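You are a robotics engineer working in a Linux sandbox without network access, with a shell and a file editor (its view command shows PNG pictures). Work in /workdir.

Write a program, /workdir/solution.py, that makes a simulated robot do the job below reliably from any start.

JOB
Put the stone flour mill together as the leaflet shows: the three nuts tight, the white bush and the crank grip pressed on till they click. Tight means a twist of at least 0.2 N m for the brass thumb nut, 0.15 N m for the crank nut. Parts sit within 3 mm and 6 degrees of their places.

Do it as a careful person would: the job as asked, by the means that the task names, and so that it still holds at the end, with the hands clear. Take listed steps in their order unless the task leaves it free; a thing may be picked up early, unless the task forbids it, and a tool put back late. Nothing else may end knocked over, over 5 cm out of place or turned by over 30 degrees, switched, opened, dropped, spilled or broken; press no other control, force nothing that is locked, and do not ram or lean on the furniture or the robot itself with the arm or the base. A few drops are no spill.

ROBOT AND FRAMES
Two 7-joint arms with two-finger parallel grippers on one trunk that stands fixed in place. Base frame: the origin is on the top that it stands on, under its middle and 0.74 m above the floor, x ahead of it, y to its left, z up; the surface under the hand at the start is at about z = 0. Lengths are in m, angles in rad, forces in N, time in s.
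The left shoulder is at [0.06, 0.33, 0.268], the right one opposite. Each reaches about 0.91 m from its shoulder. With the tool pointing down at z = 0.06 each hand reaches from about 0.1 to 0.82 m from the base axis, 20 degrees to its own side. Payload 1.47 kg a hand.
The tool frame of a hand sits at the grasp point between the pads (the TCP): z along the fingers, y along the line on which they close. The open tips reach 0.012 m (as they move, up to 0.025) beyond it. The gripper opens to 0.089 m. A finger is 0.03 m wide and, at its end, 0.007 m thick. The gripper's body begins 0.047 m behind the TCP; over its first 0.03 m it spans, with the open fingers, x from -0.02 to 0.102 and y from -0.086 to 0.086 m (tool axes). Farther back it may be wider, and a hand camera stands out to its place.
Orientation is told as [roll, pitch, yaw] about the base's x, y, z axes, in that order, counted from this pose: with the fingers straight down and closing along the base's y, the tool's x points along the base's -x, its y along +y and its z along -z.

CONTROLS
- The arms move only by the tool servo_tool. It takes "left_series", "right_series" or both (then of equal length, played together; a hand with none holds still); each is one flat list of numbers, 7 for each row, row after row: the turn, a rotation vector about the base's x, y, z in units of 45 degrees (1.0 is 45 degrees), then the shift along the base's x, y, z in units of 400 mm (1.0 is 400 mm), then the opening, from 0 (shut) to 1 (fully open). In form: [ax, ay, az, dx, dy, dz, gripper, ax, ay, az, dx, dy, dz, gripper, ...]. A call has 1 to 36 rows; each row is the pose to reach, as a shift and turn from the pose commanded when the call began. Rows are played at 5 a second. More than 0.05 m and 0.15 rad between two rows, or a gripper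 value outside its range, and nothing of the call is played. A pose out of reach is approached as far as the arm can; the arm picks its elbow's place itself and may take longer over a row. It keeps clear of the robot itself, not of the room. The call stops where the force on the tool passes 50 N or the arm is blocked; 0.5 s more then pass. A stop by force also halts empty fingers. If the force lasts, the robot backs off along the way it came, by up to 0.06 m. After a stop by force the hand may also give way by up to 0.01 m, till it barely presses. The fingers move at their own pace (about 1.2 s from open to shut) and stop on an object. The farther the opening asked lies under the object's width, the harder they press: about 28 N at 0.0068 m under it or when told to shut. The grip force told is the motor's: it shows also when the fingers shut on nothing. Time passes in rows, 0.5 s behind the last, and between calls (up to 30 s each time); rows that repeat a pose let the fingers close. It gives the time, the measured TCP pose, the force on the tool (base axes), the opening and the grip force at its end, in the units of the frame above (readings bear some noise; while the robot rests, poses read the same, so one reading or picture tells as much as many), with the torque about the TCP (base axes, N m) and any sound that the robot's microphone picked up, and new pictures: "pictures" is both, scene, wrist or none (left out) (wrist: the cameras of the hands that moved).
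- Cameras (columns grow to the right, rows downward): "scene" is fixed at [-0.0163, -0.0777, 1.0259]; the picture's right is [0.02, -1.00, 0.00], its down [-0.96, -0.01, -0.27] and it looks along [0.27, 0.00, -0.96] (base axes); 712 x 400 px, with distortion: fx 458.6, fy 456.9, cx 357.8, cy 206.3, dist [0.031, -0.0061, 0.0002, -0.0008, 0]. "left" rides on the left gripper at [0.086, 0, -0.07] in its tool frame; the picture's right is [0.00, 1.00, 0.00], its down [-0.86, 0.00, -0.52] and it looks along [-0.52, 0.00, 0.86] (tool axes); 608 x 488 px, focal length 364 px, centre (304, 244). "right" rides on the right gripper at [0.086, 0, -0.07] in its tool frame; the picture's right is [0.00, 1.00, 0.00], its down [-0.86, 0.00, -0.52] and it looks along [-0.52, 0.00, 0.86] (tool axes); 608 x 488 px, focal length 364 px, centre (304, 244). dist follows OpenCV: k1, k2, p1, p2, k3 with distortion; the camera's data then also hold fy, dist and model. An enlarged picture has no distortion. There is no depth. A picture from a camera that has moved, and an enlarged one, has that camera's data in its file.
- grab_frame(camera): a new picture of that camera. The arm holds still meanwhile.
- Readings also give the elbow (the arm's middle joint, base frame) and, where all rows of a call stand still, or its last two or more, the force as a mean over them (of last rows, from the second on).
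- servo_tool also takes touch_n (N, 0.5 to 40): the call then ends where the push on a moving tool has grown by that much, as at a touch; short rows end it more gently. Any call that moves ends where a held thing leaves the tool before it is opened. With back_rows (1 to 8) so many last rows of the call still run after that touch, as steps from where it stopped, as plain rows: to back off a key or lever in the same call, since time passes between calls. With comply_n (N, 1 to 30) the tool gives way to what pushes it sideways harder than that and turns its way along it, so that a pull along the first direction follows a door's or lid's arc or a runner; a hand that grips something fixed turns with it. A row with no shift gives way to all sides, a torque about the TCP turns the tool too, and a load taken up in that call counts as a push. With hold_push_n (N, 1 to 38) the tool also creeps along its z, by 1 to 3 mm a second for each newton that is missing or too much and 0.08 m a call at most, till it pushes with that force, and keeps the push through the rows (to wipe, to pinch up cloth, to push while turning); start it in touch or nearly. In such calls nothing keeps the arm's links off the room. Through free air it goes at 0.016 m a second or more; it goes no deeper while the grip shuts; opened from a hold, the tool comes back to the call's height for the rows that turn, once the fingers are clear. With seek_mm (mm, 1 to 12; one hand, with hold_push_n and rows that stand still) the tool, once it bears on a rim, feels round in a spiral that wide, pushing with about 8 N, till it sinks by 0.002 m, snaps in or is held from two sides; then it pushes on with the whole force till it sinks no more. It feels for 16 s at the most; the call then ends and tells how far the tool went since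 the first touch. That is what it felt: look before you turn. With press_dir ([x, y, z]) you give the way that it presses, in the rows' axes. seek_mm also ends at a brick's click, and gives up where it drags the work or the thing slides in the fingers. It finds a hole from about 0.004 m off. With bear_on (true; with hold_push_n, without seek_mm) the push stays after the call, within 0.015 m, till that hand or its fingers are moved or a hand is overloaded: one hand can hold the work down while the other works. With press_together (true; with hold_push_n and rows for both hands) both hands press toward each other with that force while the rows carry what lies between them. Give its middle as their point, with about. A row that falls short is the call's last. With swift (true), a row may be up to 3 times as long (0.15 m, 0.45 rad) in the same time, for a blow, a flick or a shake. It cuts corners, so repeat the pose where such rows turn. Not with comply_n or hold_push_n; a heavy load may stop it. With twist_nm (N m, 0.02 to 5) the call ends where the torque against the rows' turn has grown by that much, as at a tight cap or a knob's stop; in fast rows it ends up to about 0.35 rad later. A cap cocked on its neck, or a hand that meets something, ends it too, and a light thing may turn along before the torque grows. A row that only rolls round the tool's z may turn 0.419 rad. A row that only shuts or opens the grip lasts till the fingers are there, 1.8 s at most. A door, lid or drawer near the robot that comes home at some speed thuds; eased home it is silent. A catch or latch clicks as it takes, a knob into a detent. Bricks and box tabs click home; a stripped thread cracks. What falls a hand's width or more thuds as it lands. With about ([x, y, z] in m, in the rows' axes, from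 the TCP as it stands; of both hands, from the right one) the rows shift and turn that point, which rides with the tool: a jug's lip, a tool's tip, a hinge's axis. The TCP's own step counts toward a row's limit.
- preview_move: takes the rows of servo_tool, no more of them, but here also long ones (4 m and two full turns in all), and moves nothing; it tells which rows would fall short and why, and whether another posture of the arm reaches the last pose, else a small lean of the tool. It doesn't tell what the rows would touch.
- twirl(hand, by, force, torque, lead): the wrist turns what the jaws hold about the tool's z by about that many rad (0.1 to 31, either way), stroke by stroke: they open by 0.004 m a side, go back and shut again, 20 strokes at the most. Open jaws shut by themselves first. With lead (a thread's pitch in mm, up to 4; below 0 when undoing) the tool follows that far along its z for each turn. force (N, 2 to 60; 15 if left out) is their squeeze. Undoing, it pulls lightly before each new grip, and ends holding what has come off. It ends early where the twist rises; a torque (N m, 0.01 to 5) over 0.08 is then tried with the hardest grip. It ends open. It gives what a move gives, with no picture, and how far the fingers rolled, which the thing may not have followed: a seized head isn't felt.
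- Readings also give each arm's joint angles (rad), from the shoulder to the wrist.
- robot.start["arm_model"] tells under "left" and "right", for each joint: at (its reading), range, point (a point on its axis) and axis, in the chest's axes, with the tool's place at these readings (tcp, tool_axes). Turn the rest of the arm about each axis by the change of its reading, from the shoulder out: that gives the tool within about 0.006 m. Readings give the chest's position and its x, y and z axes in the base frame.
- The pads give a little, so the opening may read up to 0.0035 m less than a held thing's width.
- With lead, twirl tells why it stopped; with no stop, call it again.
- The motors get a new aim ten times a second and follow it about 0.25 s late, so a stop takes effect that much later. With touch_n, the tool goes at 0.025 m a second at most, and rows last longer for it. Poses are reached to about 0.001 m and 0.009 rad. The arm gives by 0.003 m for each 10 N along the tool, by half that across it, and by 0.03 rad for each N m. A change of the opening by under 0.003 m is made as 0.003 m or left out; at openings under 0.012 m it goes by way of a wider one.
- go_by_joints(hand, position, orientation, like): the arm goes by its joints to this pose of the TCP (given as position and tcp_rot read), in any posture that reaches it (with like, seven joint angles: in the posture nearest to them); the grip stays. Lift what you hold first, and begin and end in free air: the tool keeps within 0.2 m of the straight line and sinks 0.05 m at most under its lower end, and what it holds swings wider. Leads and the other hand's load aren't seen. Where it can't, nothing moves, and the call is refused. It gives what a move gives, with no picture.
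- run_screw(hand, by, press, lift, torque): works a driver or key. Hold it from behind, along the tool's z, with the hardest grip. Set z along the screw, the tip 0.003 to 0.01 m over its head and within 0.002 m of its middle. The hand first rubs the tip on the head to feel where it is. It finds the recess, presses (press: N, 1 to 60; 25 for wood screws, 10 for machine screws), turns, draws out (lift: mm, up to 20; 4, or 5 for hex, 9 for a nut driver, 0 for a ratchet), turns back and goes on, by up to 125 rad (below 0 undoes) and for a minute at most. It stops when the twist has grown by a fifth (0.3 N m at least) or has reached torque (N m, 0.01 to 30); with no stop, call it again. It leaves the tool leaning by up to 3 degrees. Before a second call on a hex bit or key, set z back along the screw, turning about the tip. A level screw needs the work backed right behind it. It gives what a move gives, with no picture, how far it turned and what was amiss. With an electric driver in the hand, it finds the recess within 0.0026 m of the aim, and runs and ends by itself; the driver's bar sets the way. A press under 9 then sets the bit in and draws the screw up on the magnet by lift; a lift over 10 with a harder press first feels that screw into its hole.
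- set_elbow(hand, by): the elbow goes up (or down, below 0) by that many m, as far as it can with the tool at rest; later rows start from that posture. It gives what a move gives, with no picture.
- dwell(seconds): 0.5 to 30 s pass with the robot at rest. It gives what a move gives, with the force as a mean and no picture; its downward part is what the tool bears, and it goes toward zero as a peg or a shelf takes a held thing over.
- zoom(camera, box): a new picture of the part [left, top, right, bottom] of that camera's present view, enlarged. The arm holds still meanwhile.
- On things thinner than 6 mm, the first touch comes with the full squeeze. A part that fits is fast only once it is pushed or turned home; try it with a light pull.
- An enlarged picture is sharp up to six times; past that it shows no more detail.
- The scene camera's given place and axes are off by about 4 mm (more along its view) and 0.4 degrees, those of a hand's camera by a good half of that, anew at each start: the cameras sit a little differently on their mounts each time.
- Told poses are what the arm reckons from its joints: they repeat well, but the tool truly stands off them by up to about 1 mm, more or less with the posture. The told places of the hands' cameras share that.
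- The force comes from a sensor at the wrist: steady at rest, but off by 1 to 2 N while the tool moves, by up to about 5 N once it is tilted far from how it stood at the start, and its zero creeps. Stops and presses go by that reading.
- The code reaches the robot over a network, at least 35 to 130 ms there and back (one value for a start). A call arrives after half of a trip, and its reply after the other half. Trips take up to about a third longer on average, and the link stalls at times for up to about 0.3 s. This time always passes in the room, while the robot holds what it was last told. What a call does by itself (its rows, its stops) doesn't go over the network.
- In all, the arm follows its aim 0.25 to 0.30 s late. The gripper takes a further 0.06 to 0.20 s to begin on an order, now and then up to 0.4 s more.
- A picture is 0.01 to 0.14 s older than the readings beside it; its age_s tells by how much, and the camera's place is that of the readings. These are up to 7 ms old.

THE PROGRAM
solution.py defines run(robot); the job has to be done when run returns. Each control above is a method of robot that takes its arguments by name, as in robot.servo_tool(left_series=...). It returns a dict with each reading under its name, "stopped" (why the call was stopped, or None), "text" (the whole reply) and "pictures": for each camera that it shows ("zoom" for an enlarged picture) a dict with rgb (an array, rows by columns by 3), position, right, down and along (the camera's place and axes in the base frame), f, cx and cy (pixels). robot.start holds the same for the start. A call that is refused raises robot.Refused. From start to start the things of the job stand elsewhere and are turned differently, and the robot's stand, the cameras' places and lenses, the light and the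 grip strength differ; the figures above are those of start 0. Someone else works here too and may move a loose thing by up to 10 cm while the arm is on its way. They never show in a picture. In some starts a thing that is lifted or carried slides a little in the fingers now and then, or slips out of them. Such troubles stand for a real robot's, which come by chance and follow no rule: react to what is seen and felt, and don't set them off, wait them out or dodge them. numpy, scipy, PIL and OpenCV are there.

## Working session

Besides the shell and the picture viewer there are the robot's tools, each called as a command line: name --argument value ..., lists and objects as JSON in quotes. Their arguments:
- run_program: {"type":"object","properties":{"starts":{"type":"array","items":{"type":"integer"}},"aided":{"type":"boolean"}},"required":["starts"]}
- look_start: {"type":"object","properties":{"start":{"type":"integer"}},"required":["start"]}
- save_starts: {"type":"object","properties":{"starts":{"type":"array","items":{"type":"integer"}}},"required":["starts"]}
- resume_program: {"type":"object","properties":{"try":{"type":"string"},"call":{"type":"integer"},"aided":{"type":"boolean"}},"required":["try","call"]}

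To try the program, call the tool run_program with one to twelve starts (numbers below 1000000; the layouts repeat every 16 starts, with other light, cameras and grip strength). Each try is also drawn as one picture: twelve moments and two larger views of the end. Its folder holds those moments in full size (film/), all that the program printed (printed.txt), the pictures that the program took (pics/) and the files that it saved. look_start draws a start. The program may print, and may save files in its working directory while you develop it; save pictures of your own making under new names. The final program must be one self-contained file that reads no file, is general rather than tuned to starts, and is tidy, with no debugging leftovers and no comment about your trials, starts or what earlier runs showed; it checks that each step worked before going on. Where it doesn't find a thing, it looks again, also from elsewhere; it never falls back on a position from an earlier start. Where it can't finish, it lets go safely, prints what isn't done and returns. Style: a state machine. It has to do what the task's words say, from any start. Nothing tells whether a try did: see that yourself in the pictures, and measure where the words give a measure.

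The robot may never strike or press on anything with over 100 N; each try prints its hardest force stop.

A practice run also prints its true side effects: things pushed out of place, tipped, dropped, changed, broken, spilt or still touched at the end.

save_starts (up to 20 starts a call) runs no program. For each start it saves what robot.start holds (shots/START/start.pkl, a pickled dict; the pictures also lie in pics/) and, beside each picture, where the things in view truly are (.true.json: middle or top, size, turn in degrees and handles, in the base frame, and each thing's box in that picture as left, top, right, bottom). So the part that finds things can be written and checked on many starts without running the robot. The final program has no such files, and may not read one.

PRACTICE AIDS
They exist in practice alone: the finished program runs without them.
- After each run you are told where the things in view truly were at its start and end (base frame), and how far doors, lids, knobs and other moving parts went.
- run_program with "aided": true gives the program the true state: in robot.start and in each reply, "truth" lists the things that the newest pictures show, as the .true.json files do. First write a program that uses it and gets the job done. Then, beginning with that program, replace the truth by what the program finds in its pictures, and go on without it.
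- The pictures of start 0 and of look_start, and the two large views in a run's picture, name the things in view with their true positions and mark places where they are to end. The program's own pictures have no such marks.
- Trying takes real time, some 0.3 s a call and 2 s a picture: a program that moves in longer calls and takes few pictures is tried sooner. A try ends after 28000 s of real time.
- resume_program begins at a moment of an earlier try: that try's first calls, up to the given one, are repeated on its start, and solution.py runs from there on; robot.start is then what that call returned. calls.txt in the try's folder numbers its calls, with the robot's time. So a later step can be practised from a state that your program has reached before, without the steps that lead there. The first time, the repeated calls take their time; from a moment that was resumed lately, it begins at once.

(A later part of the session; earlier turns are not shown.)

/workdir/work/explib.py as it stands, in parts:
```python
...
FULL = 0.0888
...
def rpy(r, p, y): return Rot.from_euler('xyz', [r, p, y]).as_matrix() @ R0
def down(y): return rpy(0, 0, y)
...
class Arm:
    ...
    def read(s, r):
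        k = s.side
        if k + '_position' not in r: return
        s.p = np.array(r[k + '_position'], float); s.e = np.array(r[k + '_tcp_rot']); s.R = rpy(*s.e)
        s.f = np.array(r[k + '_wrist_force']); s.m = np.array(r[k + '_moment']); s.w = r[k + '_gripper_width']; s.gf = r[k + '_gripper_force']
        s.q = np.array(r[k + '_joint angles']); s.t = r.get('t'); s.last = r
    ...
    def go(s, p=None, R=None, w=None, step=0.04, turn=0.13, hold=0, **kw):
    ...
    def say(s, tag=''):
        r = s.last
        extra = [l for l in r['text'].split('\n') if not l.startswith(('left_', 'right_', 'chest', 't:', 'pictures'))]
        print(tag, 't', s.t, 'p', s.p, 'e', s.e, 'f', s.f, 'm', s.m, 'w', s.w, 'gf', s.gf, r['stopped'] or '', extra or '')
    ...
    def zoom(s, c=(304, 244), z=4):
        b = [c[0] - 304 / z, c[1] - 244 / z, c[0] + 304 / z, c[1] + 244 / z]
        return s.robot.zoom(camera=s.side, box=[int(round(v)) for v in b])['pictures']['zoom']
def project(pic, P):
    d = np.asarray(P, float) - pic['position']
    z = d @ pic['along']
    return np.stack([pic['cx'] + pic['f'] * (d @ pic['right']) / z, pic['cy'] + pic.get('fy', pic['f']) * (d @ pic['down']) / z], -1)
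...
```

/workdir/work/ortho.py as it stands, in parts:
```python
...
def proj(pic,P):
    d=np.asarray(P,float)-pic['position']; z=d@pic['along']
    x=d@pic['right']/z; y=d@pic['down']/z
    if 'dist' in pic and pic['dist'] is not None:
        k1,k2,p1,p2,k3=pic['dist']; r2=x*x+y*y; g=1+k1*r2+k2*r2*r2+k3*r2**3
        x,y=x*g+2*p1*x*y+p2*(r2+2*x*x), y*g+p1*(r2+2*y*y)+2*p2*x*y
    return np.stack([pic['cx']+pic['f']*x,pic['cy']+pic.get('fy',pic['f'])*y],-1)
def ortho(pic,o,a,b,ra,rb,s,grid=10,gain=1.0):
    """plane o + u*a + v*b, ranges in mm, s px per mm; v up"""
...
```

View /workdir/work/m.png

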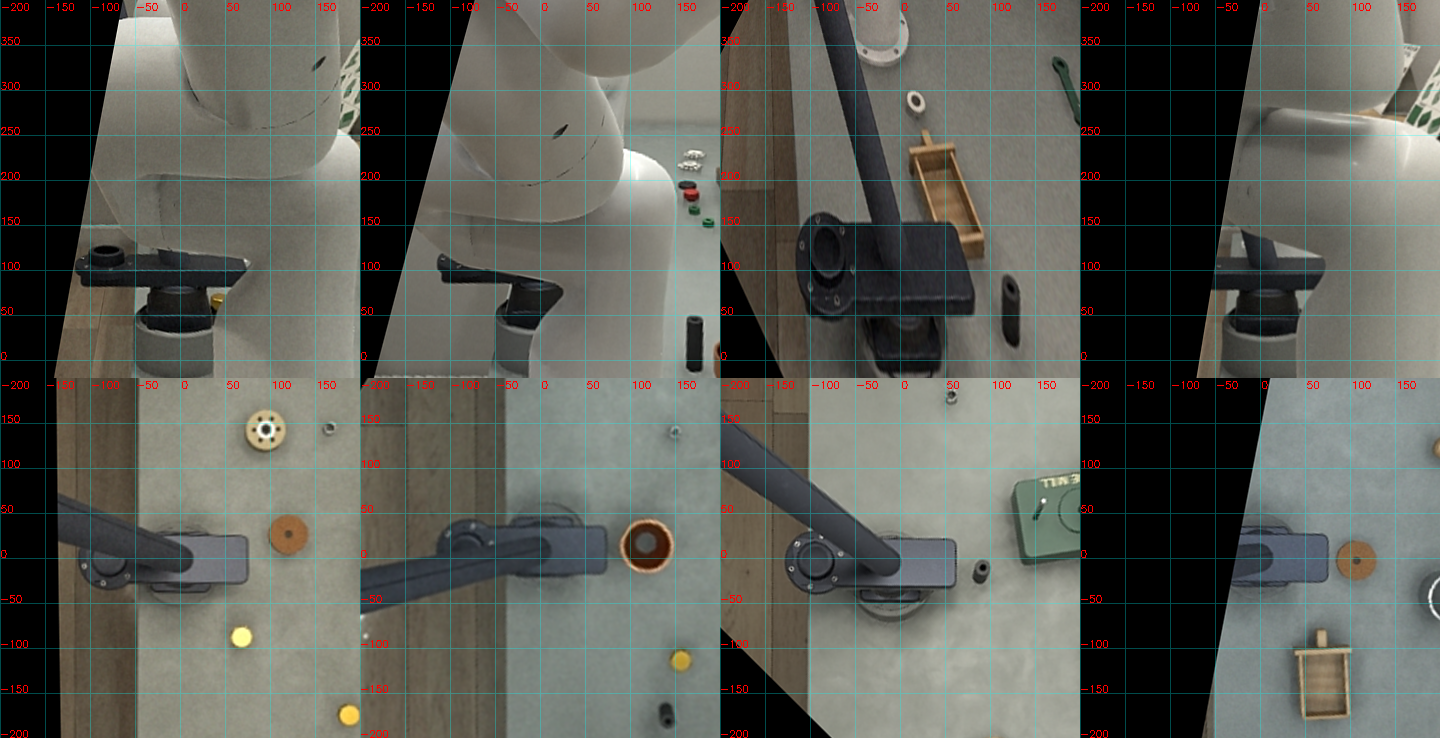

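```bash
cd /workdir/work; python3 -c "
from ortho import *
from explib import on_plane
import pickle
from scipy.optimize import least_squares
sc=pickle.load(open('../shots/15/start.pkl','rb'))['pictures']['scene']
uv=np.array([(416,252),(574,377),(704,152),(493,107)],float)
def corners(x):
    o=np.array([x[0],x[1],0.003]); a=np.array([np.cos(x[2]),np.sin(x[2]),0]); n=np.array([-a[1],a[0],0]); b=n*np.cos(x[3])+np.array([0,0,np.sin(x[3])])
    return np.array([o,o+a*x[4],o+a*x[4]+b*x[5],o+b*x[5]])
r=least_squares(lambda x:(proj(sc,corners(x))-uv).ravel(),[0.5,0,-1.57,1,0.4,0.3])
print(r.x,np.abs(r.fun).max(),corners(r.x).round(3))
"
cat > exp3.py <<'EOF'
def run(robot):
    L, R = Arm(robot, 'left'), Arm(robot, 'right')
    out = {}
    R.go((0.3, -0.45, 0.35))
    sc = robot.start['pictures']['scene']
    P = np.array([0.36, 0.22, 0.12])
    view = math.atan2(*(P - sc['position'])[1::-1])
    for name, yaw, w in (('side', view + math.pi / 2, FULL), ('front', view + math.pi, FULL), ('half', view + math.pi, 0.05), ('shut', view + math.pi, 0.0)):
        L.go(P, down(yaw), w, hold=8)
        L.say(name)
        u, v = project(sc, P + (0, 0, 0.08))
        z = 1.5
        v = max(v, 200 / z + 1)
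        pic = robot.zoom(camera='scene', box=[int(u - 356 / z), int(v - 200 / z), int(u + 356 / z), int(v + 200 / z)])['pictures']['zoom']
        out[name] = (pic, L.p, L.R, L.w, L.pic())
    pickle.dump(out, open('hand.pkl', 'wb'))
    def step(d, rv=(0, 0, 0), n=1, **kw):
        p0, R0_ = L.p, L.R
        rows = (list(np.array(rv) / (math.pi / 4)) + list(np.array(d) / 1000 / 0.4) + [0.5]) * n
        r = robot.servo_tool(left_series=[float(v) for v in rows], pictures='none', **kw); L.read(r)
        print('asked', d, rv, n, 'got', (L.p - p0) * 1000, Rot.from_matrix(L.R @ R0_.T).as_rotvec().round(4), L.f, L.t)
    step((0, 0, 0), n=6); step((0, 0, 0))
    for d in ((0.3, 0, 0),) * 4 + ((-0.3, 0, 0),) * 4 + ((0, 0.3, 0),) * 3 + ((0, 0, -0.3),) * 3 + ((0, 0, -10),) * 3 + ((0, 0, 10),) * 3 + ((1, 0, 0), (-1, 0, 0)):
        step(d)
    for rv in ((0.003, 0, 0),) * 3 + ((0, 0, -0.003),) * 3: step((0, 0, 0), rv)
    print(robot.preview_move(left_series=[0, 0, 0, 2.0, 0, 0, 0.5])['text'])
    print(robot.preview_move(left_series=[0, 0, 0, -0.7, -0.55, 0, 0.5])['text'])
    print(robot.preview_move(left_series=[0, 0, 0, 0.1, 0, 0, 0.5]))
EOF
cd ..; cat work/explib.py work/exp3.py > solution.py
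```

```text
[ 0.5498 -0.0139 -1.5443  1.0675  0.4043  0.3009] 0.5924346890971748 [[ 0.55  -0.014  0.003]
 [ 0.561 -0.418  0.003]
 [ 0.706 -0.414  0.267]
 [ 0.695 -0.01   0.267]]
```

run_program --starts '[11]'

```text
start 11: the program ran to its end; ended at 43 s after 46 calls; force stops 0; side effects: none; picture: runs/007_start11/film.png
truly, at the start (base frame, m): mill base middle [0.084, -0.158, 0.06], turned -153.0 degrees; flour drawer middle [0.242, -0.098, 0.017], turned -81.0 degrees; cork pad middle [0.382, -0.035, 0.004], turned -75.0 degrees; bed stone middle [0.615, 0.354, 0.008], turned 162.0 degrees; stone spring middle [0.315, 0.414, 0.008], turned 125.0 degrees; runner stone middle [0.165, 0.257, 0.01], turned -152.0 degrees; stone casing middle [0.296, 0.195, 0.026], turned 91.0 degrees; mill pillar middle [0.473, -0.046, 0.027], turned 66.0 degrees; mill pillar middle [0.217, -0.294, 0.027], turned 147.0 degrees; mill bridge middle [0.467, 0.262, 0.004], turned -86.0 degrees; grain hopper middle [0.259, 0.106, 0.028], turned 78.0 degrees; hopper lid middle [0.304, -0.231, 0.007], turned -179.0 degrees; drive shaft middle [0.471, 0.017, 0.062], turned -123.0 degrees; mill crank middle [0.462, -0.135, 0.013], turned -45.0 degrees; crank washer middle [0.451, 0.108, 0.003], turned 37.0 degrees; brass thumb nut middle [0.387, -0.262, 0.009], turned -69.0 degrees
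truly, at the end (base frame, m): mill base middle [0.084, -0.158, 0.06], turned -153.0 degrees; flour drawer middle [0.242, -0.098, 0.017], turned -81.0 degrees; cork pad middle [0.382, -0.035, 0.004], turned -75.0 degrees; bed stone middle [0.615, 0.354, 0.008], turned 162.0 degrees; stone spring middle [0.315, 0.414, 0.008], turned 125.0 degrees; runner stone middle [0.165, 0.257, 0.01], turned -152.0 degrees; stone casing middle [0.296, 0.195, 0.026], turned 91.0 degrees; mill pillar middle [0.473, -0.046, 0.027], turned 66.0 degrees; mill pillar middle [0.217, -0.294, 0.027], turned 147.0 degrees; mill bridge middle [0.467, 0.262, 0.004], turned -86.0 degrees; grain hopper middle [0.259, 0.106, 0.028], turned 78.0 degrees; hopper lid middle [0.304, -0.231, 0.007], turned -179.0 degrees; drive shaft middle [0.471, 0.017, 0.062], turned -123.0 degrees; mill crank middle [0.462, -0.135, 0.013], turned -45.0 degrees; crank washer middle [0.451, 0.108, 0.003], turned 37.0 degrees; brass thumb nut middle [0.387, -0.262, 0.009], turned -69.0 degrees
) (0, 0, 0) 1 got [ 1.2 -0.7  0.1] [0. 0. 0.] [-0.1  0.   0. ] 22.6
asked (0.3, 0, 0) (0, 0, 0) 1 got [-0.2  0.1 -0.1] [0. 0. 0.] [0.1 0.  0.1] 23.4
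asked (-0.3, 0, 0) (0, 0, 0) 1 got [0.1 0.  0. ] [0. 0. 0.] [-0.1  0.1 -0.2] 24.2
asked (-0.3, 0, 0) (0, 0, 0) 1 got [0. 0. 0.] [0. 0. 0.] [-0.1  0.1  0. ] 25.0
asked (-0.3, 0, 0) (0, 0, 0) 1 got [-1.1 -0.3 -0.2] [0. 0. 0.] [-0.1  0.  -0.1] 25.9
asked (-0.3, 0, 0) (0, 0, 0) 1 got [0.2 0.1 0.1] [0. 0. 0.] [-0.1  0.1  0. ] 26.7
asked (0, 0.3, 0) (0, 0, 0) 1 got [-0.5  1.2  0. ] [0. 0. 0.] [-0.2  0.2 -0.1] 27.5
asked (0, 0.3, 0) (0, 0, 0) 1 got [ 0.1 -0.2  0.1] [0. 0. 0.] [ 0.   0.2 -0.2] 28.3
asked (0, 0.3, 0) (0, 0, 0) 1 got [-0.1  0.1 -0.1] [0. 0. 0.] [ 0.2  0.1 -0.1] 29.1
asked (0, 0, -0.3) (0, 0, 0) 1 got [0. 0. 0.] [0. 0. 0.] [-0.1  0.2 -0.1] 29.9
asked (0, 0, -0.3) (0, 0, 0) 1 got [0. 0. 0.] [0. 0. 0.] [ 0.   0.  -0.2] 30.7
asked (0, 0, -0.3) (0, 0, 0) 1 got [0. 0. 0.] [0. 0. 0.] [-0.1  0.  -0.2] 31.5
asked (0, 0, -10) (0, 0, 0) 1 got [ -0.5   0.5 -10.5] [0. 0. 0.] [ 0.1 -0.1  0. ] 32.3
asked (0, 0, -10) (0, 0, 0) 1 got [  1.   -0.3 -10.2] [-0.0003  0.0009  0.    ] [-0.1  0.1  0. ] 33.1
asked (0, 0, -10) (0, 0, 0) 1 got [ -0.9   0.6 -10. ] [0. 0. 0.] [-0.2  0.   0. ] 33.9
asked (0, 0, 10) (0, 0, 0) 1 got [ 0.8 -1.  10.5] [-0.0006 -0.0013 -0.    ] [-0.2  0.2 -0.2] 34.7
asked (0, 0, 10) (0, 0, 0) 1 got [-0.6  0.4  9.4] [ 0.0009  0.0003 -0.    ] [0.  0.  0.1] 35.5
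asked (0, 0, 10) (0, 0, 0) 1 got [ 0.2  0.6 10. ] [0. 0. 0.] [-0.2  0.1  0. ] 36.4
asked (1, 0, 0) (0, 0, 0) 1 got [ 1.7 -0.8  0.2] [0. 0. 0.] [-0.2  0.3  0.2] 37.2
asked (-1, 0, 0) (0, 0, 0) 1 got [-1.5  0.8 -0.4] [0. 0. 0.] [-0.3  0.2  0.2] 38.0
asked (0, 0, 0) (0.003, 0, 0) 1 got [ 0.2 -0.1  0.2] [0. 0. 0.] [-0.2  0.1  0.1] 38.8
asked (0, 0, 0) (0.003, 0, 0) 1 got [-0.1  0.   0. ] [0. 0. 0.] [-0.3  0.   0. ] 39.6
asked (0, 0, 0) (0.003, 0, 0) 1 got [ 0.2 -0.1  0.1] [0.0095 0.0001 0.001 ] [-0.2  0.2 -0.1] 40.5
asked (0, 0, 0) (0, 0, -0.003) 1 got [-0.1  0.  -0.2] [-0.0006  0.0019  0.    ] [-0.3  0.1  0. ] 41.3
asked (0, 0, 0) (0, 0, -0.003) 1 got [0.  0.  0.1] [0. 0. 0.] [ 0.   0.1 -0.1] 42.1
asked (0, 0, 0) (0, 0, -0.003) 1 got [ 0.   0.  -0.1] [ 0.     0.    -0.009] [-0.3 -0.2  0. ] 43.0
left hand would fall short: row 1 (row 1: the arm is stretched; short by 0.392 m and 0.0 rad; no clear posture reaches the last pose from here)
every row is in reach
{'stopped': None, 'text': 'every row is in reach', 'every row is in reach': '', 'pictures': {}}
```

```bash
cd /workdir; head -5 runs/007*/printed.txt | cut -c1-300; cd work; python3 -c "
from ortho import *
import pickle,glob
d=pickle.load(open(glob.glob('../runs/007*/hand.pkl')[0],'rb'))
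ims=[]
for n,(pic,p,R,w,wp) in d.items():
    a=R[:,0] if n=='side' else R[:,1]
    ims.append(ortho(pic,p,a,(0,0,1),(-70,130) if n=='side' else (-100,100) if n=='front' else (-80,80),(-40,230),2.1,20,1.5))
cv2.imwrite('m.png',np.hstack(ims))
"
```

```text
side t 6.6 p [0.3597 0.22   0.1208] e [ 0.    -0.003  0.335] f [-0.3 -0.2 -0.1] m [ 0.   -0.05  0.  ] w 0.089 gf 0.0  ["left joints allow a turn about the tool's z of: [1.396, -6.283]"]
front t 11.5 p [0.3604 0.22   0.1196] e [-0.002  0.003  1.908] f [-0.1  0.1 -0.1] m [-0.03 -0.02 -0.01] w 0.089 gf 0.1  ["left joints allow a turn about the tool's z of: [2.967, -4.712]"]
half t 14.1 p [0.3603 0.22   0.1196] e [-0.002  0.003  1.908] f [0.1 0.  0. ] m [0.   0.01 0.  ] w 0.0499 gf 0.1  ["left joints allow a turn about the tool's z of: [2.967, -4.712]"]
shut t 16.6 p [0.3597 0.2203 0.1199] e [ 0.004 -0.005  1.9  ] f [ 0.1  0.1 -0.2] m [-0.03  0.01 -0.01] w 0.0 gf 21.9  ["left joints allow a turn about the tool's z of: [2.967, -4.712]"]
asked (0, 0, 0) (0, 0, 0) 6 got [0. 0. 0.] [0. 0. 0.] [ 0.   0.  -0.1] 19.4
```

View /workdir/work/m.png

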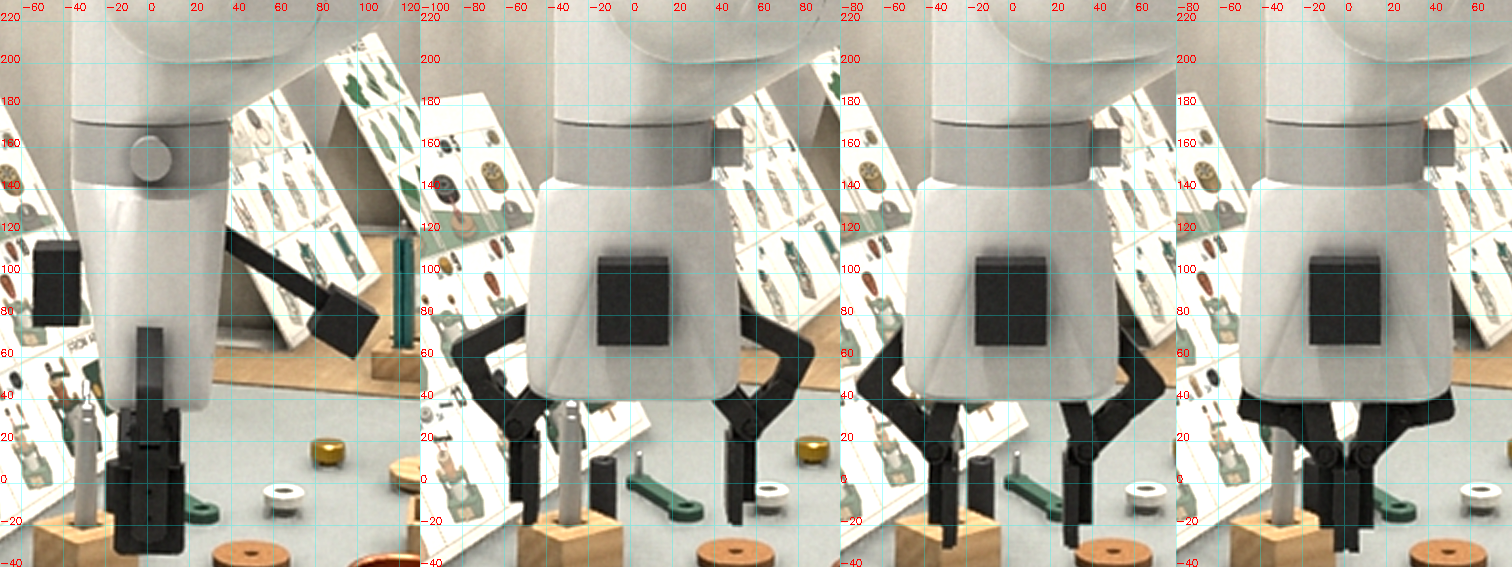

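```bash
cd /workdir; sed -n 5,11p runs/007*/printed.txt | cut -c1-120
cat > work/exp4.py <<'EOF'
def run(robot):
    L, R = Arm(robot, 'left'), Arm(robot, 'right')
    L.go((0.36, 0.1, 0.22), down(1.5), 0.04, hold=4)
    cum = np.zeros(3); p0 = L.p.copy(); log = []
    def step(tag, path, **kw):
        nonlocal cum
        rows = []
        for d in path: rows += [0, 0, 0] + list(np.array(d) / 400) + [0.45]
        r = robot.servo_tool(left_series=[float(v) for v in rows], pictures='none', **kw); L.read(r)
        cum = cum + np.array(path[-1])
        print(tag, 'err', ((L.p - p0) * 1000 - cum).round(1), L.e, L.q, L.t)
    for i in range(3): step('still', [(0, 0, 0)] * 3)
    for i in range(4): step('down10x1', [(0, 0, -10)])
    for i in range(4): step('up10x1+hold', [(0, 0, 10)] * 4)
    for i in range(4): step('down10x5', [(0, 0, -2 * k) for k in range(1, 6)])
    for i in range(6): step('up1.5', [(0, 0, 1.5)])
    for i in range(6): step('down3', [(0, 0, -3)])
    for i in range(4): step('up3,back', [(0, 0, 3), (0, 0, 0)])
    for i in range(4): step('touch', [(0, 0, -5)], touch_n=5)
    for i in range(4): step('comply', [(0, 0, 5)], comply_n=3)
    for i in range(6): step('x.4', [(0.4, 0, 0)])
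    for i in range(3): step('x.2 comply', [(0.2, 0, 0)], comply_n=3)
    for i in range(3): step('x.2 touch', [(0.2, 0, 0)], touch_n=3)
    for i in range(3):
        r = robot.go_by_joints(hand='left', position=[float(v) for v in p0 + (0.0003 * i, 0, 0)], orientation=[0, 0, 1.5]); L.read(r)
        print('joints', ((L.p - p0) * 1000).round(1), L.e, L.q, L.t)
EOF
cat work/explib.py work/exp4.py > solution.py
```

```text
asked (0, 0, 0) (0, 0, 0) 6 got [0. 0. 0.] [0. 0. 0.] [ 0.   0.  -0.1] 19.4
asked (0, 0, 0) (0, 0, 0) 1 got [-0.1  0.   0. ] [0. 0. 0.] [0.2 0.1 0. ] 20.2
asked (0.3, 0, 0) (0, 0, 0) 1 got [0.1 0.  0. ] [0. 0. 0.] [-0.1  0.  -0.2] 21.0
asked (0.3, 0, 0) (0, 0, 0) 1 got [0. 0. 0.] [0. 0. 0.] [ 0.1  0.  -0.2] 21.8
asked (0.3, 0, 0) (0, 0, 0) 1 got [ 1.2 -0.7  0.1] [0. 0. 0.] [-0.1  0.   0. ] 22.6
asked (0.3, 0, 0) (0, 0, 0) 1 got [-0.2  0.1 -0.1] [0. 0. 0.] [0.1 0.  0.1] 23.4
asked (-0.3, 0, 0) (0, 0, 0) 1 got [0.1 0.  0. ] [0. 0. 0.] [-0.1  0.1 -0.2] 24.2
```

run_program --starts '[11]'

```text
start 11: the program ran to its end; ended at 55 s after 55 calls; force stops 0; side effects: none; picture: runs/008_start11/film.png
truly, at the start (base frame, m): mill base middle [0.084, -0.158, 0.06], turned -153.0 degrees; flour drawer middle [0.242, -0.098, 0.017], turned -81.0 degrees; cork pad middle [0.382, -0.035, 0.004], turned -75.0 degrees; bed stone middle [0.615, 0.354, 0.008], turned 162.0 degrees; stone spring middle [0.315, 0.414, 0.008], turned 125.0 degrees; runner stone middle [0.165, 0.257, 0.01], turned -152.0 degrees; stone casing middle [0.296, 0.195, 0.026], turned 91.0 degrees; mill pillar middle [0.473, -0.046, 0.027], turned 66.0 degrees; mill pillar middle [0.217, -0.294, 0.027], turned 147.0 degrees; mill bridge middle [0.467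, 0.262, 0.004], turned -86.0 degrees; grain hopper middle [0.259, 0.106, 0.028], turned 78.0 degrees; hopper lid middle [0.304, -0.231, 0.007], turned -179.0 degrees; drive shaft middle [0.471, 0.017, 0.062], turned -123.0 degrees; mill crank middle [0.462, -0.135, 0.013], turned -45.0 degrees; crank washer middle [0.451, 0.108, 0.003], turned 37.0 degrees; brass thumb nut middle [0.387, -0.262, 0.009], turned -69.0 degrees
truly, at the end (base frame, m): mill base middle [0.084, -0.158, 0.06], turned -153.0 degrees; flour drawer middle [0.242, -0.098, 0.017], turned -81.0 degrees; cork pad middle [0.382, -0.035, 0.004], turned -75.0 degrees; bed stone middle [0.615, 0.354, 0.008], turned 162.0 degrees; stone spring middle [0.315, 0.414, 0.008], turned 125.0 degrees; runner stone middle [0.165, 0.257, 0.01], turned -152.0 degrees; stone casing middle [0.296, 0.195, 0.026], turned 91.0 degrees; mill pillar middle [0.473, -0.046, 0.027], turned 66.0 degrees; mill pillar middle [0.217, -0.294, 0.027], turned 147.0 degrees; mill bridge middle [0.467, 0.262, 0.004], turned -86.0 degrees; grain hopper middle [0.259, 0.106, 0.028], turned 78.0 degrees; hopper lid middle [0.304, -0.231, 0.007], turned -179.0 degrees; drive shaft middle [0.471, 0.017, 0.062], turned -123.0 degrees; mill crank middle [0.462, -0.135, 0.013], turned -45.0 degrees; crank washer middle [0.451, 0.108, 0.003], turned 37.0 degrees; brass thumb nut middle [0.387, -0.262, 0.009], turned -69.0 degrees
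 1.503] [ 0.593 -0.236  0.061  2.461  0.014  0.915 -0.993] 36.4
touch err [-0.2 -0.2  0.2] [-0.004 -0.003  1.503] [ 0.593 -0.227  0.063  2.47   0.012  0.899 -0.993] 37.2
touch err [-0.3  0.  -0.3] [-0.004 -0.003  1.503] [ 0.592 -0.218  0.063  2.478  0.012  0.881 -0.993] 38.1
touch err [-0.1 -0.1  0.2] [-0.004 -0.002  1.503] [ 0.592 -0.209  0.063  2.484  0.012  0.866 -0.993] 38.9
touch err [ 0.1 -0.3  0.2] [-0.004 -0.002  1.503] [ 0.592 -0.201  0.065  2.491  0.012  0.848 -0.991] 39.7
comply err [-0.3  0.1  0.3] [-0.004 -0.002  1.503] [ 0.592 -0.211  0.063  2.485  0.012  0.864 -0.993] 40.5
comply err [-0.5 -0.1  0.1] [-0.004 -0.002  1.503] [ 0.592 -0.22   0.063  2.478  0.012  0.88  -0.993] 41.3
comply err [-0.3  0.2  0.5] [-0.005 -0.002  1.503] [ 0.592 -0.23   0.063  2.471  0.014  0.897 -0.993] 42.1
comply err [-0.4  0.2  0.5] [-0.004 -0.002  1.503] [ 0.592 -0.237  0.063  2.463  0.014  0.913 -0.995] 43.0
x.4 err [0.2 0.2 0.1] [-0.004 -0.002  1.503] [ 0.59  -0.234  0.063  2.459  0.014  0.915 -0.997] 43.8
x.4 err [-0.2  0.2  0.1] [-0.004 -0.002  1.503] [ 0.59  -0.234  0.063  2.461  0.014  0.915 -0.997] 44.6
x.4 err [-0.6  0.2  0.1] [-0.004 -0.002  1.503] [ 0.59  -0.234  0.063  2.461  0.014  0.915 -0.997] 45.4
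x.4 err [0.  0.5 0.2] [-0.004 -0.002  1.503] [ 0.59  -0.232  0.061  2.457  0.012  0.913 -0.998] 46.2
x.4 err [-0.5  0.4  0.2] [-0.004 -0.002  1.503] [ 0.59  -0.232  0.061  2.457  0.012  0.913 -0.998] 47.0
x.4 err [-0.5 -0.6  0.2] [-0.004 -0.002  1.503] [ 0.59  -0.229  0.063  2.456  0.012  0.913 -0.997] 47.8
x.2 comply err [ 0.3 -0.2  0.1] [-0.004 -0.002  1.503] [ 0.588 -0.227  0.061  2.454  0.012  0.913 -0.998] 48.6
x.2 comply err [ 0.  -0.3  0.2] [-0.004 -0.002  1.503] [ 0.59  -0.227  0.061  2.454  0.012  0.913 -0.998] 49.4
x.2 comply err [-0.2 -0.3  0.2] [-0.004 -0.002  1.503] [ 0.59  -0.227  0.061  2.454  0.012  0.913 -0.998] 50.2
x.2 touch err [-0.4 -0.3  0.2] [-0.004 -0.002  1.503] [ 0.59  -0.227  0.061  2.454  0.012  0.913 -0.998] 51.0
x.2 touch err [-0.6 -0.3  0.2] [-0.004 -0.002  1.503] [ 0.59  -0.227  0.061  2.454  0.012  0.913 -0.998] 51.8
x.2 touch err [0.1 0.1 0.2] [-0.004 -0.002  1.503] [ 0.588 -0.225  0.059  2.45   0.012  0.913 -1.   ] 52.6
joints [0.1 0.4 0.1] [-0.005 -0.002  1.503] [ 0.646 -0.3    0.009  2.374 -0.002  1.065 -0.984] 53.6
joints [ 0.1  0.3 -0.3] [-0.004 -0.002  1.503] [ 0.646 -0.298  0.009  2.372 -0.002  1.066 -0.984] 54.4
joints [ 0.   0.3 -0.4] [-0.004 -0.002  1.503] [ 0.646 -0.298  0.009  2.372 -0.002  1.066 -0.984] 55.2
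```

```bash
cd /workdir; head -30 runs/008*/printed.txt | cut -c1-300
```

```text
still err [-0.1  0.   0. ] [-0.004 -0.002  1.503] [ 0.6   -0.298  0.052  2.372  0.014  1.066 -0.995] 5.0
still err [-0.1  0.   0. ] [-0.004 -0.002  1.503] [ 0.6   -0.298  0.052  2.372  0.014  1.066 -0.995] 6.2
still err [-0.1  0.   0. ] [-0.004 -0.002  1.503] [ 0.6   -0.298  0.052  2.372  0.014  1.066 -0.995] 7.4
down10x1 err [-0.1 -0.1 -0.2] [-0.004 -0.003  1.503] [ 0.599 -0.288  0.052  2.391  0.012  1.037 -0.995] 8.2
down10x1 err [ 0.1  0.  -0.1] [-0.004 -0.003  1.503] [ 0.599 -0.276  0.054  2.409  0.012  1.005 -0.995] 9.1
down10x1 err [-0.6  0.1  0.9] [-0.004 -0.002  1.503] [ 0.599 -0.267  0.054  2.429  0.012  0.976 -0.995] 9.9
down10x1 err [-0.4  0.1  0.2] [-0.004 -0.003  1.503] [ 0.599 -0.25   0.056  2.447  0.012  0.944 -0.993] 10.7
up10x1+hold err [-0.3 -0.1  0.2] [-0.004 -0.002  1.503] [ 0.599 -0.264  0.056  2.429  0.012  0.974 -0.995] 12.1
up10x1+hold err [-0.2 -0.2  0. ] [-0.004 -0.002  1.503] [ 0.597 -0.276  0.056  2.41   0.014  1.005 -0.995] 13.5
up10x1+hold err [-0.3 -0.2  0.4] [-0.004 -0.002  1.503] [ 0.597 -0.29   0.056  2.391  0.014  1.038 -0.995] 14.9
up10x1+hold err [-0.5 -0.1  0.4] [-0.004 -0.002  1.503] [ 0.597 -0.3    0.056  2.37   0.014  1.068 -0.995] 16.3
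down10x5 err [-0.4  0.   0.5] [-0.004 -0.002  1.503] [ 0.597 -0.29   0.056  2.391  0.014  1.038 -0.995] 17.9
down10x5 err [-0.8  0.  -0.3] [-0.004 -0.002  1.503] [ 0.597 -0.278  0.058  2.412  0.014  1.005 -0.995] 19.5
down10x5 err [ 0.1 -0.2 -0.4] [-0.004 -0.002  1.503] [ 0.595 -0.262  0.058  2.428  0.014  0.974 -0.995] 21.1
down10x5 err [-0.3  0.3 -0.3] [-0.004 -0.002  1.503] [ 0.595 -0.25   0.059  2.447  0.014  0.941 -0.995] 22.7
up1.5 err [-0.5  0.3  0.4] [-0.004 -0.002  1.503] [ 0.595 -0.255  0.059  2.445  0.014  0.948 -0.995] 23.5
up1.5 err [-0.6  0.3 -0. ] [-0.004 -0.002  1.503] [ 0.595 -0.255  0.059  2.443  0.014  0.951 -0.995] 24.3
up1.5 err [-0.5  0.   0.8] [-0.004 -0.002  1.503] [ 0.595 -0.258  0.059  2.44   0.014  0.958 -0.995] 25.1
up1.5 err [-0.4  0.1  0.2] [-0.004 -0.002  1.503] [ 0.595 -0.26   0.059  2.438  0.014  0.962 -0.995] 25.9
up1.5 err [-0.5  0.  -0.3] [-0.004 -0.002  1.503] [ 0.595 -0.262  0.059  2.435  0.014  0.963 -0.995] 26.8
up1.5 err [-0.2  0.   0.5] [-0.005 -0.002  1.503] [ 0.595 -0.264  0.059  2.431  0.014  0.97  -0.995] 27.6
down3 err [-0.2  0.  -0.3] [-0.004 -0.003  1.503] [ 0.595 -0.257  0.059  2.436  0.014  0.962 -0.995] 28.4
down3 err [-0.3  0.   0.2] [-0.004 -0.002  1.503] [ 0.595 -0.253  0.059  2.44   0.014  0.953 -0.995] 29.2
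down3 err [-0.2 -0.3 -0.1] [-0.004 -0.002  1.503] [ 0.593 -0.248  0.059  2.447  0.014  0.942 -0.995] 30.0
down3 err [-0.3 -0.1 -0.3] [-0.004 -0.002  1.503] [ 0.593 -0.244  0.061  2.452  0.014  0.932 -0.995] 30.8
down3 err [-0.2  0.  -0.2] [-0.004 -0.002  1.503] [ 0.593 -0.239  0.061  2.456  0.012  0.923 -0.993] 31.6
down3 err [ 0.1 -0.6 -0.2] [-0.004 -0.002  1.503] [ 0.593 -0.234  0.061  2.461  0.012  0.913 -0.993] 32.4
up3,back err [-0.1 -0.5  0.1] [-0.004 -0.002  1.503] [ 0.593 -0.234  0.061  2.461  0.012  0.913 -0.993] 33.4
up3,back err [-0.3 -0.3  0.2] [-0.004 -0.002  1.503] [ 0.593 -0.236  0.061  2.461  0.014  0.915 -0.993] 34.4
up3,back err [-0.3 -0.1  0.5] [-0.004 -0.002  1.503] [ 0.593 -0.237  0.061  2.461  0.014  0.915 -0.993] 35.4
```

```bash
cd /workdir
cat > work/exp5.py <<'EOF'
def both(robot, arms, goals, **kw):
    n = 1
    for A, (p, yaw, pitch) in zip(arms, goals):
        n = max(n, math.ceil(np.linalg.norm(np.array(p) - A.p) / 0.045), math.ceil(math.hypot(yaw - A.e[2], pitch - A.e[1]) / 0.14))
    series = {}
    for A, (p, yaw, pitch) in zip(arms, goals):
        series[A.side + '_series'] = A.rows([(A.p + (np.array(p) - A.p) * i / n, rpy(0, A.e[1] + (pitch - A.e[1]) * i / n, A.e[2] + (yaw - A.e[2]) * i / n), 1.0) for i in range(1, n + 1)])
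    r = robot.servo_tool(**series, **kw)
    for A in arms: A.read(r)
    return r
def run(robot):
    L, R = Arm(robot, 'left'), Arm(robot, 'right')
    out = [dict(p, side=k, w=FULL) for k, p in robot.start['pictures'].items()]
    truth = {}
    both(robot, (L, R), [((L.p[0], L.p[1], 0.33), 0.3, 0), ((R.p[0], R.p[1], 0.33), -0.3, 0)], pictures='none')
    ys = [0.0, 0.14, 0.28, 0.42, 0.56]
    for yl, yr in zip(ys, ys[::-1]):
        r = both(robot, (L, R), [((0.37, yl + 0.08, 0.32), 1.57, 0.35), ((0.37, -yr - 0.14, 0.32), -1.57, 0.35)], pictures='wrist')
        for k in ('left', 'right'): out.append(dict(r['pictures'][k], side=k, w=FULL))
        if r['stopped']: print(r['stopped'])
    pickle.dump(out, open('survey.pkl', 'wb'))
EOF
cat work/explib.py work/exp5.py > solution.py
```

```text
(no output)
```

run_program --starts '[0,3,6,11]'

```text
start 0: the program ran to its end; ended at 11 s after 6 calls; force stops 0; side effects: none; picture: runs/009_start0/film.png
truly, at the start (base frame, m): mill base middle [0.313, 0.021, 0.06], turned 7.0 degrees; flour drawer middle [0.187, -0.286, 0.017], turned -141.0 degrees; cork pad middle [0.133, 0.039, 0.004], turned 16.0 degrees; bed stone middle [0.173, 0.271, 0.008], turned -176.0 degrees; stone spring middle [0.182, 0.167, 0.008], turned 134.0 degrees; runner stone middle [0.103, 0.164, 0.01], turned -118.0 degrees; stone casing middle [0.588, 0.067, 0.026], turned -161.0 degrees; mill pillar middle [0.32, -0.136, 0.027], turned 153.0 degrees; mill pillar middle [0.317, -0.077, 0.027], turned 51.0 degrees; mill bridge middle [0.481, 0.043, 0.004], turned 79.0 degrees; grain hopper middle [0.375, -0.322, 0.028], turned -171.0 degrees; hopper lid middle [0.319, -0.222, 0.007], turned 124.0 degrees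; drive shaft middle [0.377, 0.125, 0.062], turned -120.0 degrees; mill crank middle [0.413, -0.182, 0.013], turned -87.0 degrees; crank washer middle [0.453, 0.235, 0.003], turned -80.0 degrees; brass thumb nut middle [0.075, -0.087, 0.009], turned 62.0 degrees
truly, at the end (base frame, m): mill base middle [0.313, 0.021, 0.06], turned 7.0 degrees; flour drawer middle [0.187, -0.286, 0.017], turned -141.0 degrees; cork pad middle [0.133, 0.039, 0.004], turned 16.0 degrees; bed stone middle [0.173, 0.271, 0.008], turned -176.0 degrees; stone spring middle [0.182, 0.167, 0.008], turned 134.0 degrees; runner stone middle [0.103, 0.164, 0.01], turned -118.0 degrees; stone casing middle [0.588, 0.067, 0.026], turned -161.0 degrees; mill pillar middle [0.32, -0.136, 0.027], turned 153.0 degrees; mill pillar middle [0.317, -0.077, 0.027], turned 51.0 degrees; mill bridge middle [0.481, 0.043, 0.004], turned 79.0 degrees; grain hopper middle [0.375, -0.322, 0.028], turned -171.0 degrees; hopper lid middle [0.319, -0.222, 0.007], turned 124.0 degrees; drive shaft middle [0.377, 0.125, 0.062], turned -120.0 degrees; mill crank middle [0.413, -0.182, 0.013], turned -87.0 degrees; crank washer middle [0.453, 0.235, 0.003], turned -80.0 degrees; brass thumb nut middle [0.075, -0.087, 0.009], turned 62.0 degrees

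start 3: the program ran to its end; ended at 11 s after 6 calls; force stops 0; side effects: none; picture: runs/009_start3/film.png
truly, at the start (base frame, m): mill base middle [0.353, -0.084, 0.06], turned 114.0 degrees; flour drawer middle [0.298, -0.255, 0.017], turned 88.0 degrees; bed stone middle [0.163, 0.0, 0.008], turned 26.0 degrees; stone spring middle [0.426, 0.22, 0.008], turned 138.0 degrees; runner stone middle [0.493, 0.282, 0.01], turned -140.0 degrees; stone casing middle [0.416, 0.081, 0.026], turned -83.0 degrees; mill pillar middle [0.428, -0.282, 0.027], turned 139.0 degrees; mill pillar middle [0.387, -0.283, 0.027], turned 53.0 degrees; mill bridge middle [0.547, 0.113, 0.004], turned 44.0 degrees; hopper lid middle [0.188, -0.405, 0.007], turned 26.0 degrees; drive shaft middle [0.477, -0.045, 0.062], turned -64.0 degrees; mill crank middle [0.429, -0.221, 0.013], turned 151.0 degrees; brass thumb nut middle [0.214, -0.157, 0.009], turned 72.0 degrees; brass thumb nut middle [0.193, -0.084, 0.009], turned -1.0 degrees; shaft bush middle [0.272, -0.398, 0.008], turned -82.0 degrees; crank nut middle [0.263, 0.087, 0.009], turned 36.0 degrees
truly, at the end (base frame, m): mill base middle [0.353, -0.084, 0.06], turned 114.0 degrees; flour drawer middle [0.298, -0.255, 0.017], turned 88.0 degrees; bed stone middle [0.163, 0.0, 0.008], turned 26.0 degrees; stone spring middle [0.426, 0.22, 0.008], turned 138.0 degrees; runner stone middle [0.493, 0.282, 0.01], turned -140.0 degrees; stone casing middle [0.416, 0.081, 0.026], turned -83.0 degrees; mill pillar middle [0.428, -0.282, 0.027], turned 139.0 degrees; mill pillar middle [0.387, -0.283, 0.027], turned 53.0 degrees; mill bridge middle [0.547, 0.113, 0.004], turned 44.0 degrees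; grain hopper middle [0.115, -0.082, 0.028], turned -1.0 degrees; hopper lid middle [0.188, -0.405, 0.007], turned 26.0 degrees; drive shaft middle [0.477, -0.045, 0.062], turned -64.0 degrees; mill crank middle [0.429, -0.221, 0.013], turned 151.0 degrees; brass thumb nut middle [0.214, -0.157, 0.009], turned 72.0 degrees; brass thumb nut middle [0.193, -0.084, 0.009], turned -1.0 degrees; shaft bush middle [0.272, -0.398, 0.008], turned -82.0 degrees

start 6: the program ran to its end; ended at 11 s after 6 calls; force stops 0; side effects: none; picture: runs/009_start6/film.png
truly, at the start (base frame, m): mill base middle [0.58, -0.131, 0.06], turned 9.0 degrees; flour drawer middle [0.273, -0.432, 0.017], turned -20.0 degrees; cork pad middle [0.386, 0.087, 0.004], turned 108.0 degrees; bed stone middle [0.297, 0.131, 0.008], turned 11.0 degrees; stone spring middle [0.538, 0.025, 0.008], turned -172.0 degrees; runner stone middle [0.161, -0.041, 0.01], turned -32.0 degrees; stone casing middle [0.299, -0.161, 0.026], turned -31.0 degrees; mill pillar middle [0.234, -0.653, 0.027], turned 158.0 degrees; mill pillar middle [0.236, -0.567, 0.027], turned 80.0 degrees; mill bridge middle [0.203, -0.225, 0.004], turned 82.0 degrees; grain hopper middle [0.419, -0.565, 0.028], turned -5.0 degrees; hopper lid middle [0.073, -0.534, 0.007], turned 65.0 degrees; drive shaft middle [0.473, -0.232, 0.062], turned -78.0 degrees; mill crank middle [0.477, -0.429, 0.013], turned -98.0 degrees; crank washer middle [0.511, 0.129, 0.003], turned 140.0 degrees; brass thumb nut middle [0.378, -0.452, 0.009], turned 17.0 degrees
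truly, at the end (base frame, m): mill base middle [0.58, -0.131, 0.06], turned 9.0 degrees; flour drawer middle [0.273, -0.432, 0.017], turned -20.0 degrees; bed stone middle [0.297, 0.131, 0.008], turned 11.0 degrees; runner stone middle [0.161, -0.041, 0.01], turned -32.0 degrees; stone casing middle [0.299, -0.161, 0.026], turned -31.0 degrees; mill pillar middle [0.234, -0.653, 0.027], turned 158.0 degrees; mill pillar middle [0.236, -0.567, 0.027], turned 80.0 degrees; mill bridge middle [0.203, -0.225, 0.004], turned 82.0 degrees; grain hopper middle [0.419, -0.565, 0.028], turned -5.0 degrees; hopper lid middle [0.073, -0.534, 0.007], turned 65.0 degrees; drive shaft middle [0.473, -0.232, 0.062], turned -78.0 degrees; mill crank middle [0.477, -0.429, 0.013], turned -98.0 degrees; brass thumb nut middle [0.156, -0.43, 0.009], turned 168.0 degrees; brass thumb nut middle [0.378, -0.452, 0.009], turned 17.0 degrees; shaft bush middle [0.369, -0.361, 0.008], turned -101.0 degrees; crank grip middle [0.271, -0.022, 0.012], turned 161.0 degrees

start 11: the program ran to its end; ended at 11 s after 6 calls; force stops 0; side effects: none; picture: runs/009_start11/film.png
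truly, at the start (base frame, m): mill base middle [0.084, -0.158, 0.06], turned -153.0 degrees; flour drawer middle [0.242, -0.098, 0.017], turned -81.0 degrees; cork pad middle [0.382, -0.035, 0.004], turned -75.0 degrees; bed stone middle [0.615, 0.354, 0.008], turned 162.0 degrees; stone spring middle [0.315, 0.414, 0.008], turned 125.0 degrees; runner stone middle [0.165, 0.257, 0.01], turned -152.0 degrees; stone casing middle [0.296, 0.195, 0.026], turned 91.0 degrees; mill pillar middle [0.473, -0.046, 0.027], turned 66.0 degrees; mill pillar middle [0.217, -0.294, 0.027], turned 147.0 degrees; mill bridge middle [0.467, 0.262, 0.004], turned -86.0 degrees; grain hopper middle [0.259, 0.106, 0.028], turned 78.0 degrees; hopper lid middle [0.304, -0.231, 0.007], turned -179.0 degrees; drive shaft middle [0.471, 0.017, 0.062], turned -123.0 degrees; mill crank middle [0.462, -0.135, 0.013], turned -45.0 degrees; crank washer middle [0.451, 0.108, 0.003], turned 37.0 degrees; brass thumb nut middle [0.387, -0.262, 0.009], turned -69.0 degrees
truly, at the end (base frame, m): mill base middle [0.084, -0.158, 0.06], turned -153.0 degrees; flour drawer middle [0.242, -0.098, 0.017], turned -81.0 degrees; cork pad middle [0.382, -0.035, 0.004], turned -75.0 degrees; bed stone middle [0.615, 0.354, 0.008], turned 162.0 degrees; stone spring middle [0.315, 0.414, 0.008], turned 125.0 degrees; runner stone middle [0.165, 0.257, 0.01], turned -152.0 degrees; stone casing middle [0.296, 0.195, 0.026], turned 91.0 degrees; mill pillar middle [0.473, -0.046, 0.027], turned 66.0 degrees; mill pillar middle [0.217, -0.294, 0.027], turned 147.0 degrees; mill bridge middle [0.467, 0.262, 0.004], turned -86.0 degrees; grain hopper middle [0.259, 0.106, 0.028], turned 78.0 degrees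; hopper lid middle [0.304, -0.231, 0.007], turned -179.0 degrees; drive shaft middle [0.471, 0.017, 0.062], turned -123.0 degrees; mill crank middle [0.462, -0.135, 0.013], turned -45.0 degrees; crank washer middle [0.451, 0.108, 0.003], turned 37.0 degrees; brass thumb nut middle [0.387, -0.262, 0.009], turned -69.0 degrees
```

```bash
cd /workdir; ls -l --time-style=full-iso runs/009*/survey.pkl runs/009*/film.png runs/009*/solution.py | cut -c30-; cd work; python3 -c "
import pickle,glob,cv2,numpy as np
d=pickle.load(open('../runs/009_start6/survey.pkl','rb'))[3:]
L=[p['rgb'][:,:,::-1] for p in d[0::2]];R=[p['rgb'][:,:,::-1] for p in d[1::2]]
cv2.imwrite('m.png',cv2.resize(np.vstack([np.hstack([L[0],L[2],L[4]]),np.hstack([R[4],R[2],R[0]])]),None,fx=0.85,fy=0.85,interpolation=cv2.INTER_AREA))
"
```

```text
3474 1970-01-01 00:00:00.000000000 +0000 runs/009_start0/film.png
4710 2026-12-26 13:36:05.217390999 +0000 runs/009_start0/solution.py
0926 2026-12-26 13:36:28.608510838 +0000 runs/009_start0/survey.pkl
2229 1970-01-01 00:00:00.000000000 +0000 runs/009_start11/film.png
4710 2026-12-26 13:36:06.561169621 +0000 runs/009_start11/solution.py
0926 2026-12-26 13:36:28.272510822 +0000 runs/009_start11/survey.pkl
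6728 1970-01-01 00:00:00.000000000 +0000 runs/009_start3/film.png
4710 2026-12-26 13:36:09.030512111 +0000 runs/009_start3/solution.py
0926 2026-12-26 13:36:30.393074683 +0000 runs/009_start3/survey.pkl
4941 1970-01-01 00:00:00.000000000 +0000 runs/009_start6/film.png
4710 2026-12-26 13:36:05.088692037 +0000 runs/009_start6/solution.py
0926 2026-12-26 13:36:28.164510817 +0000 runs/009_start6/survey.pkl
```

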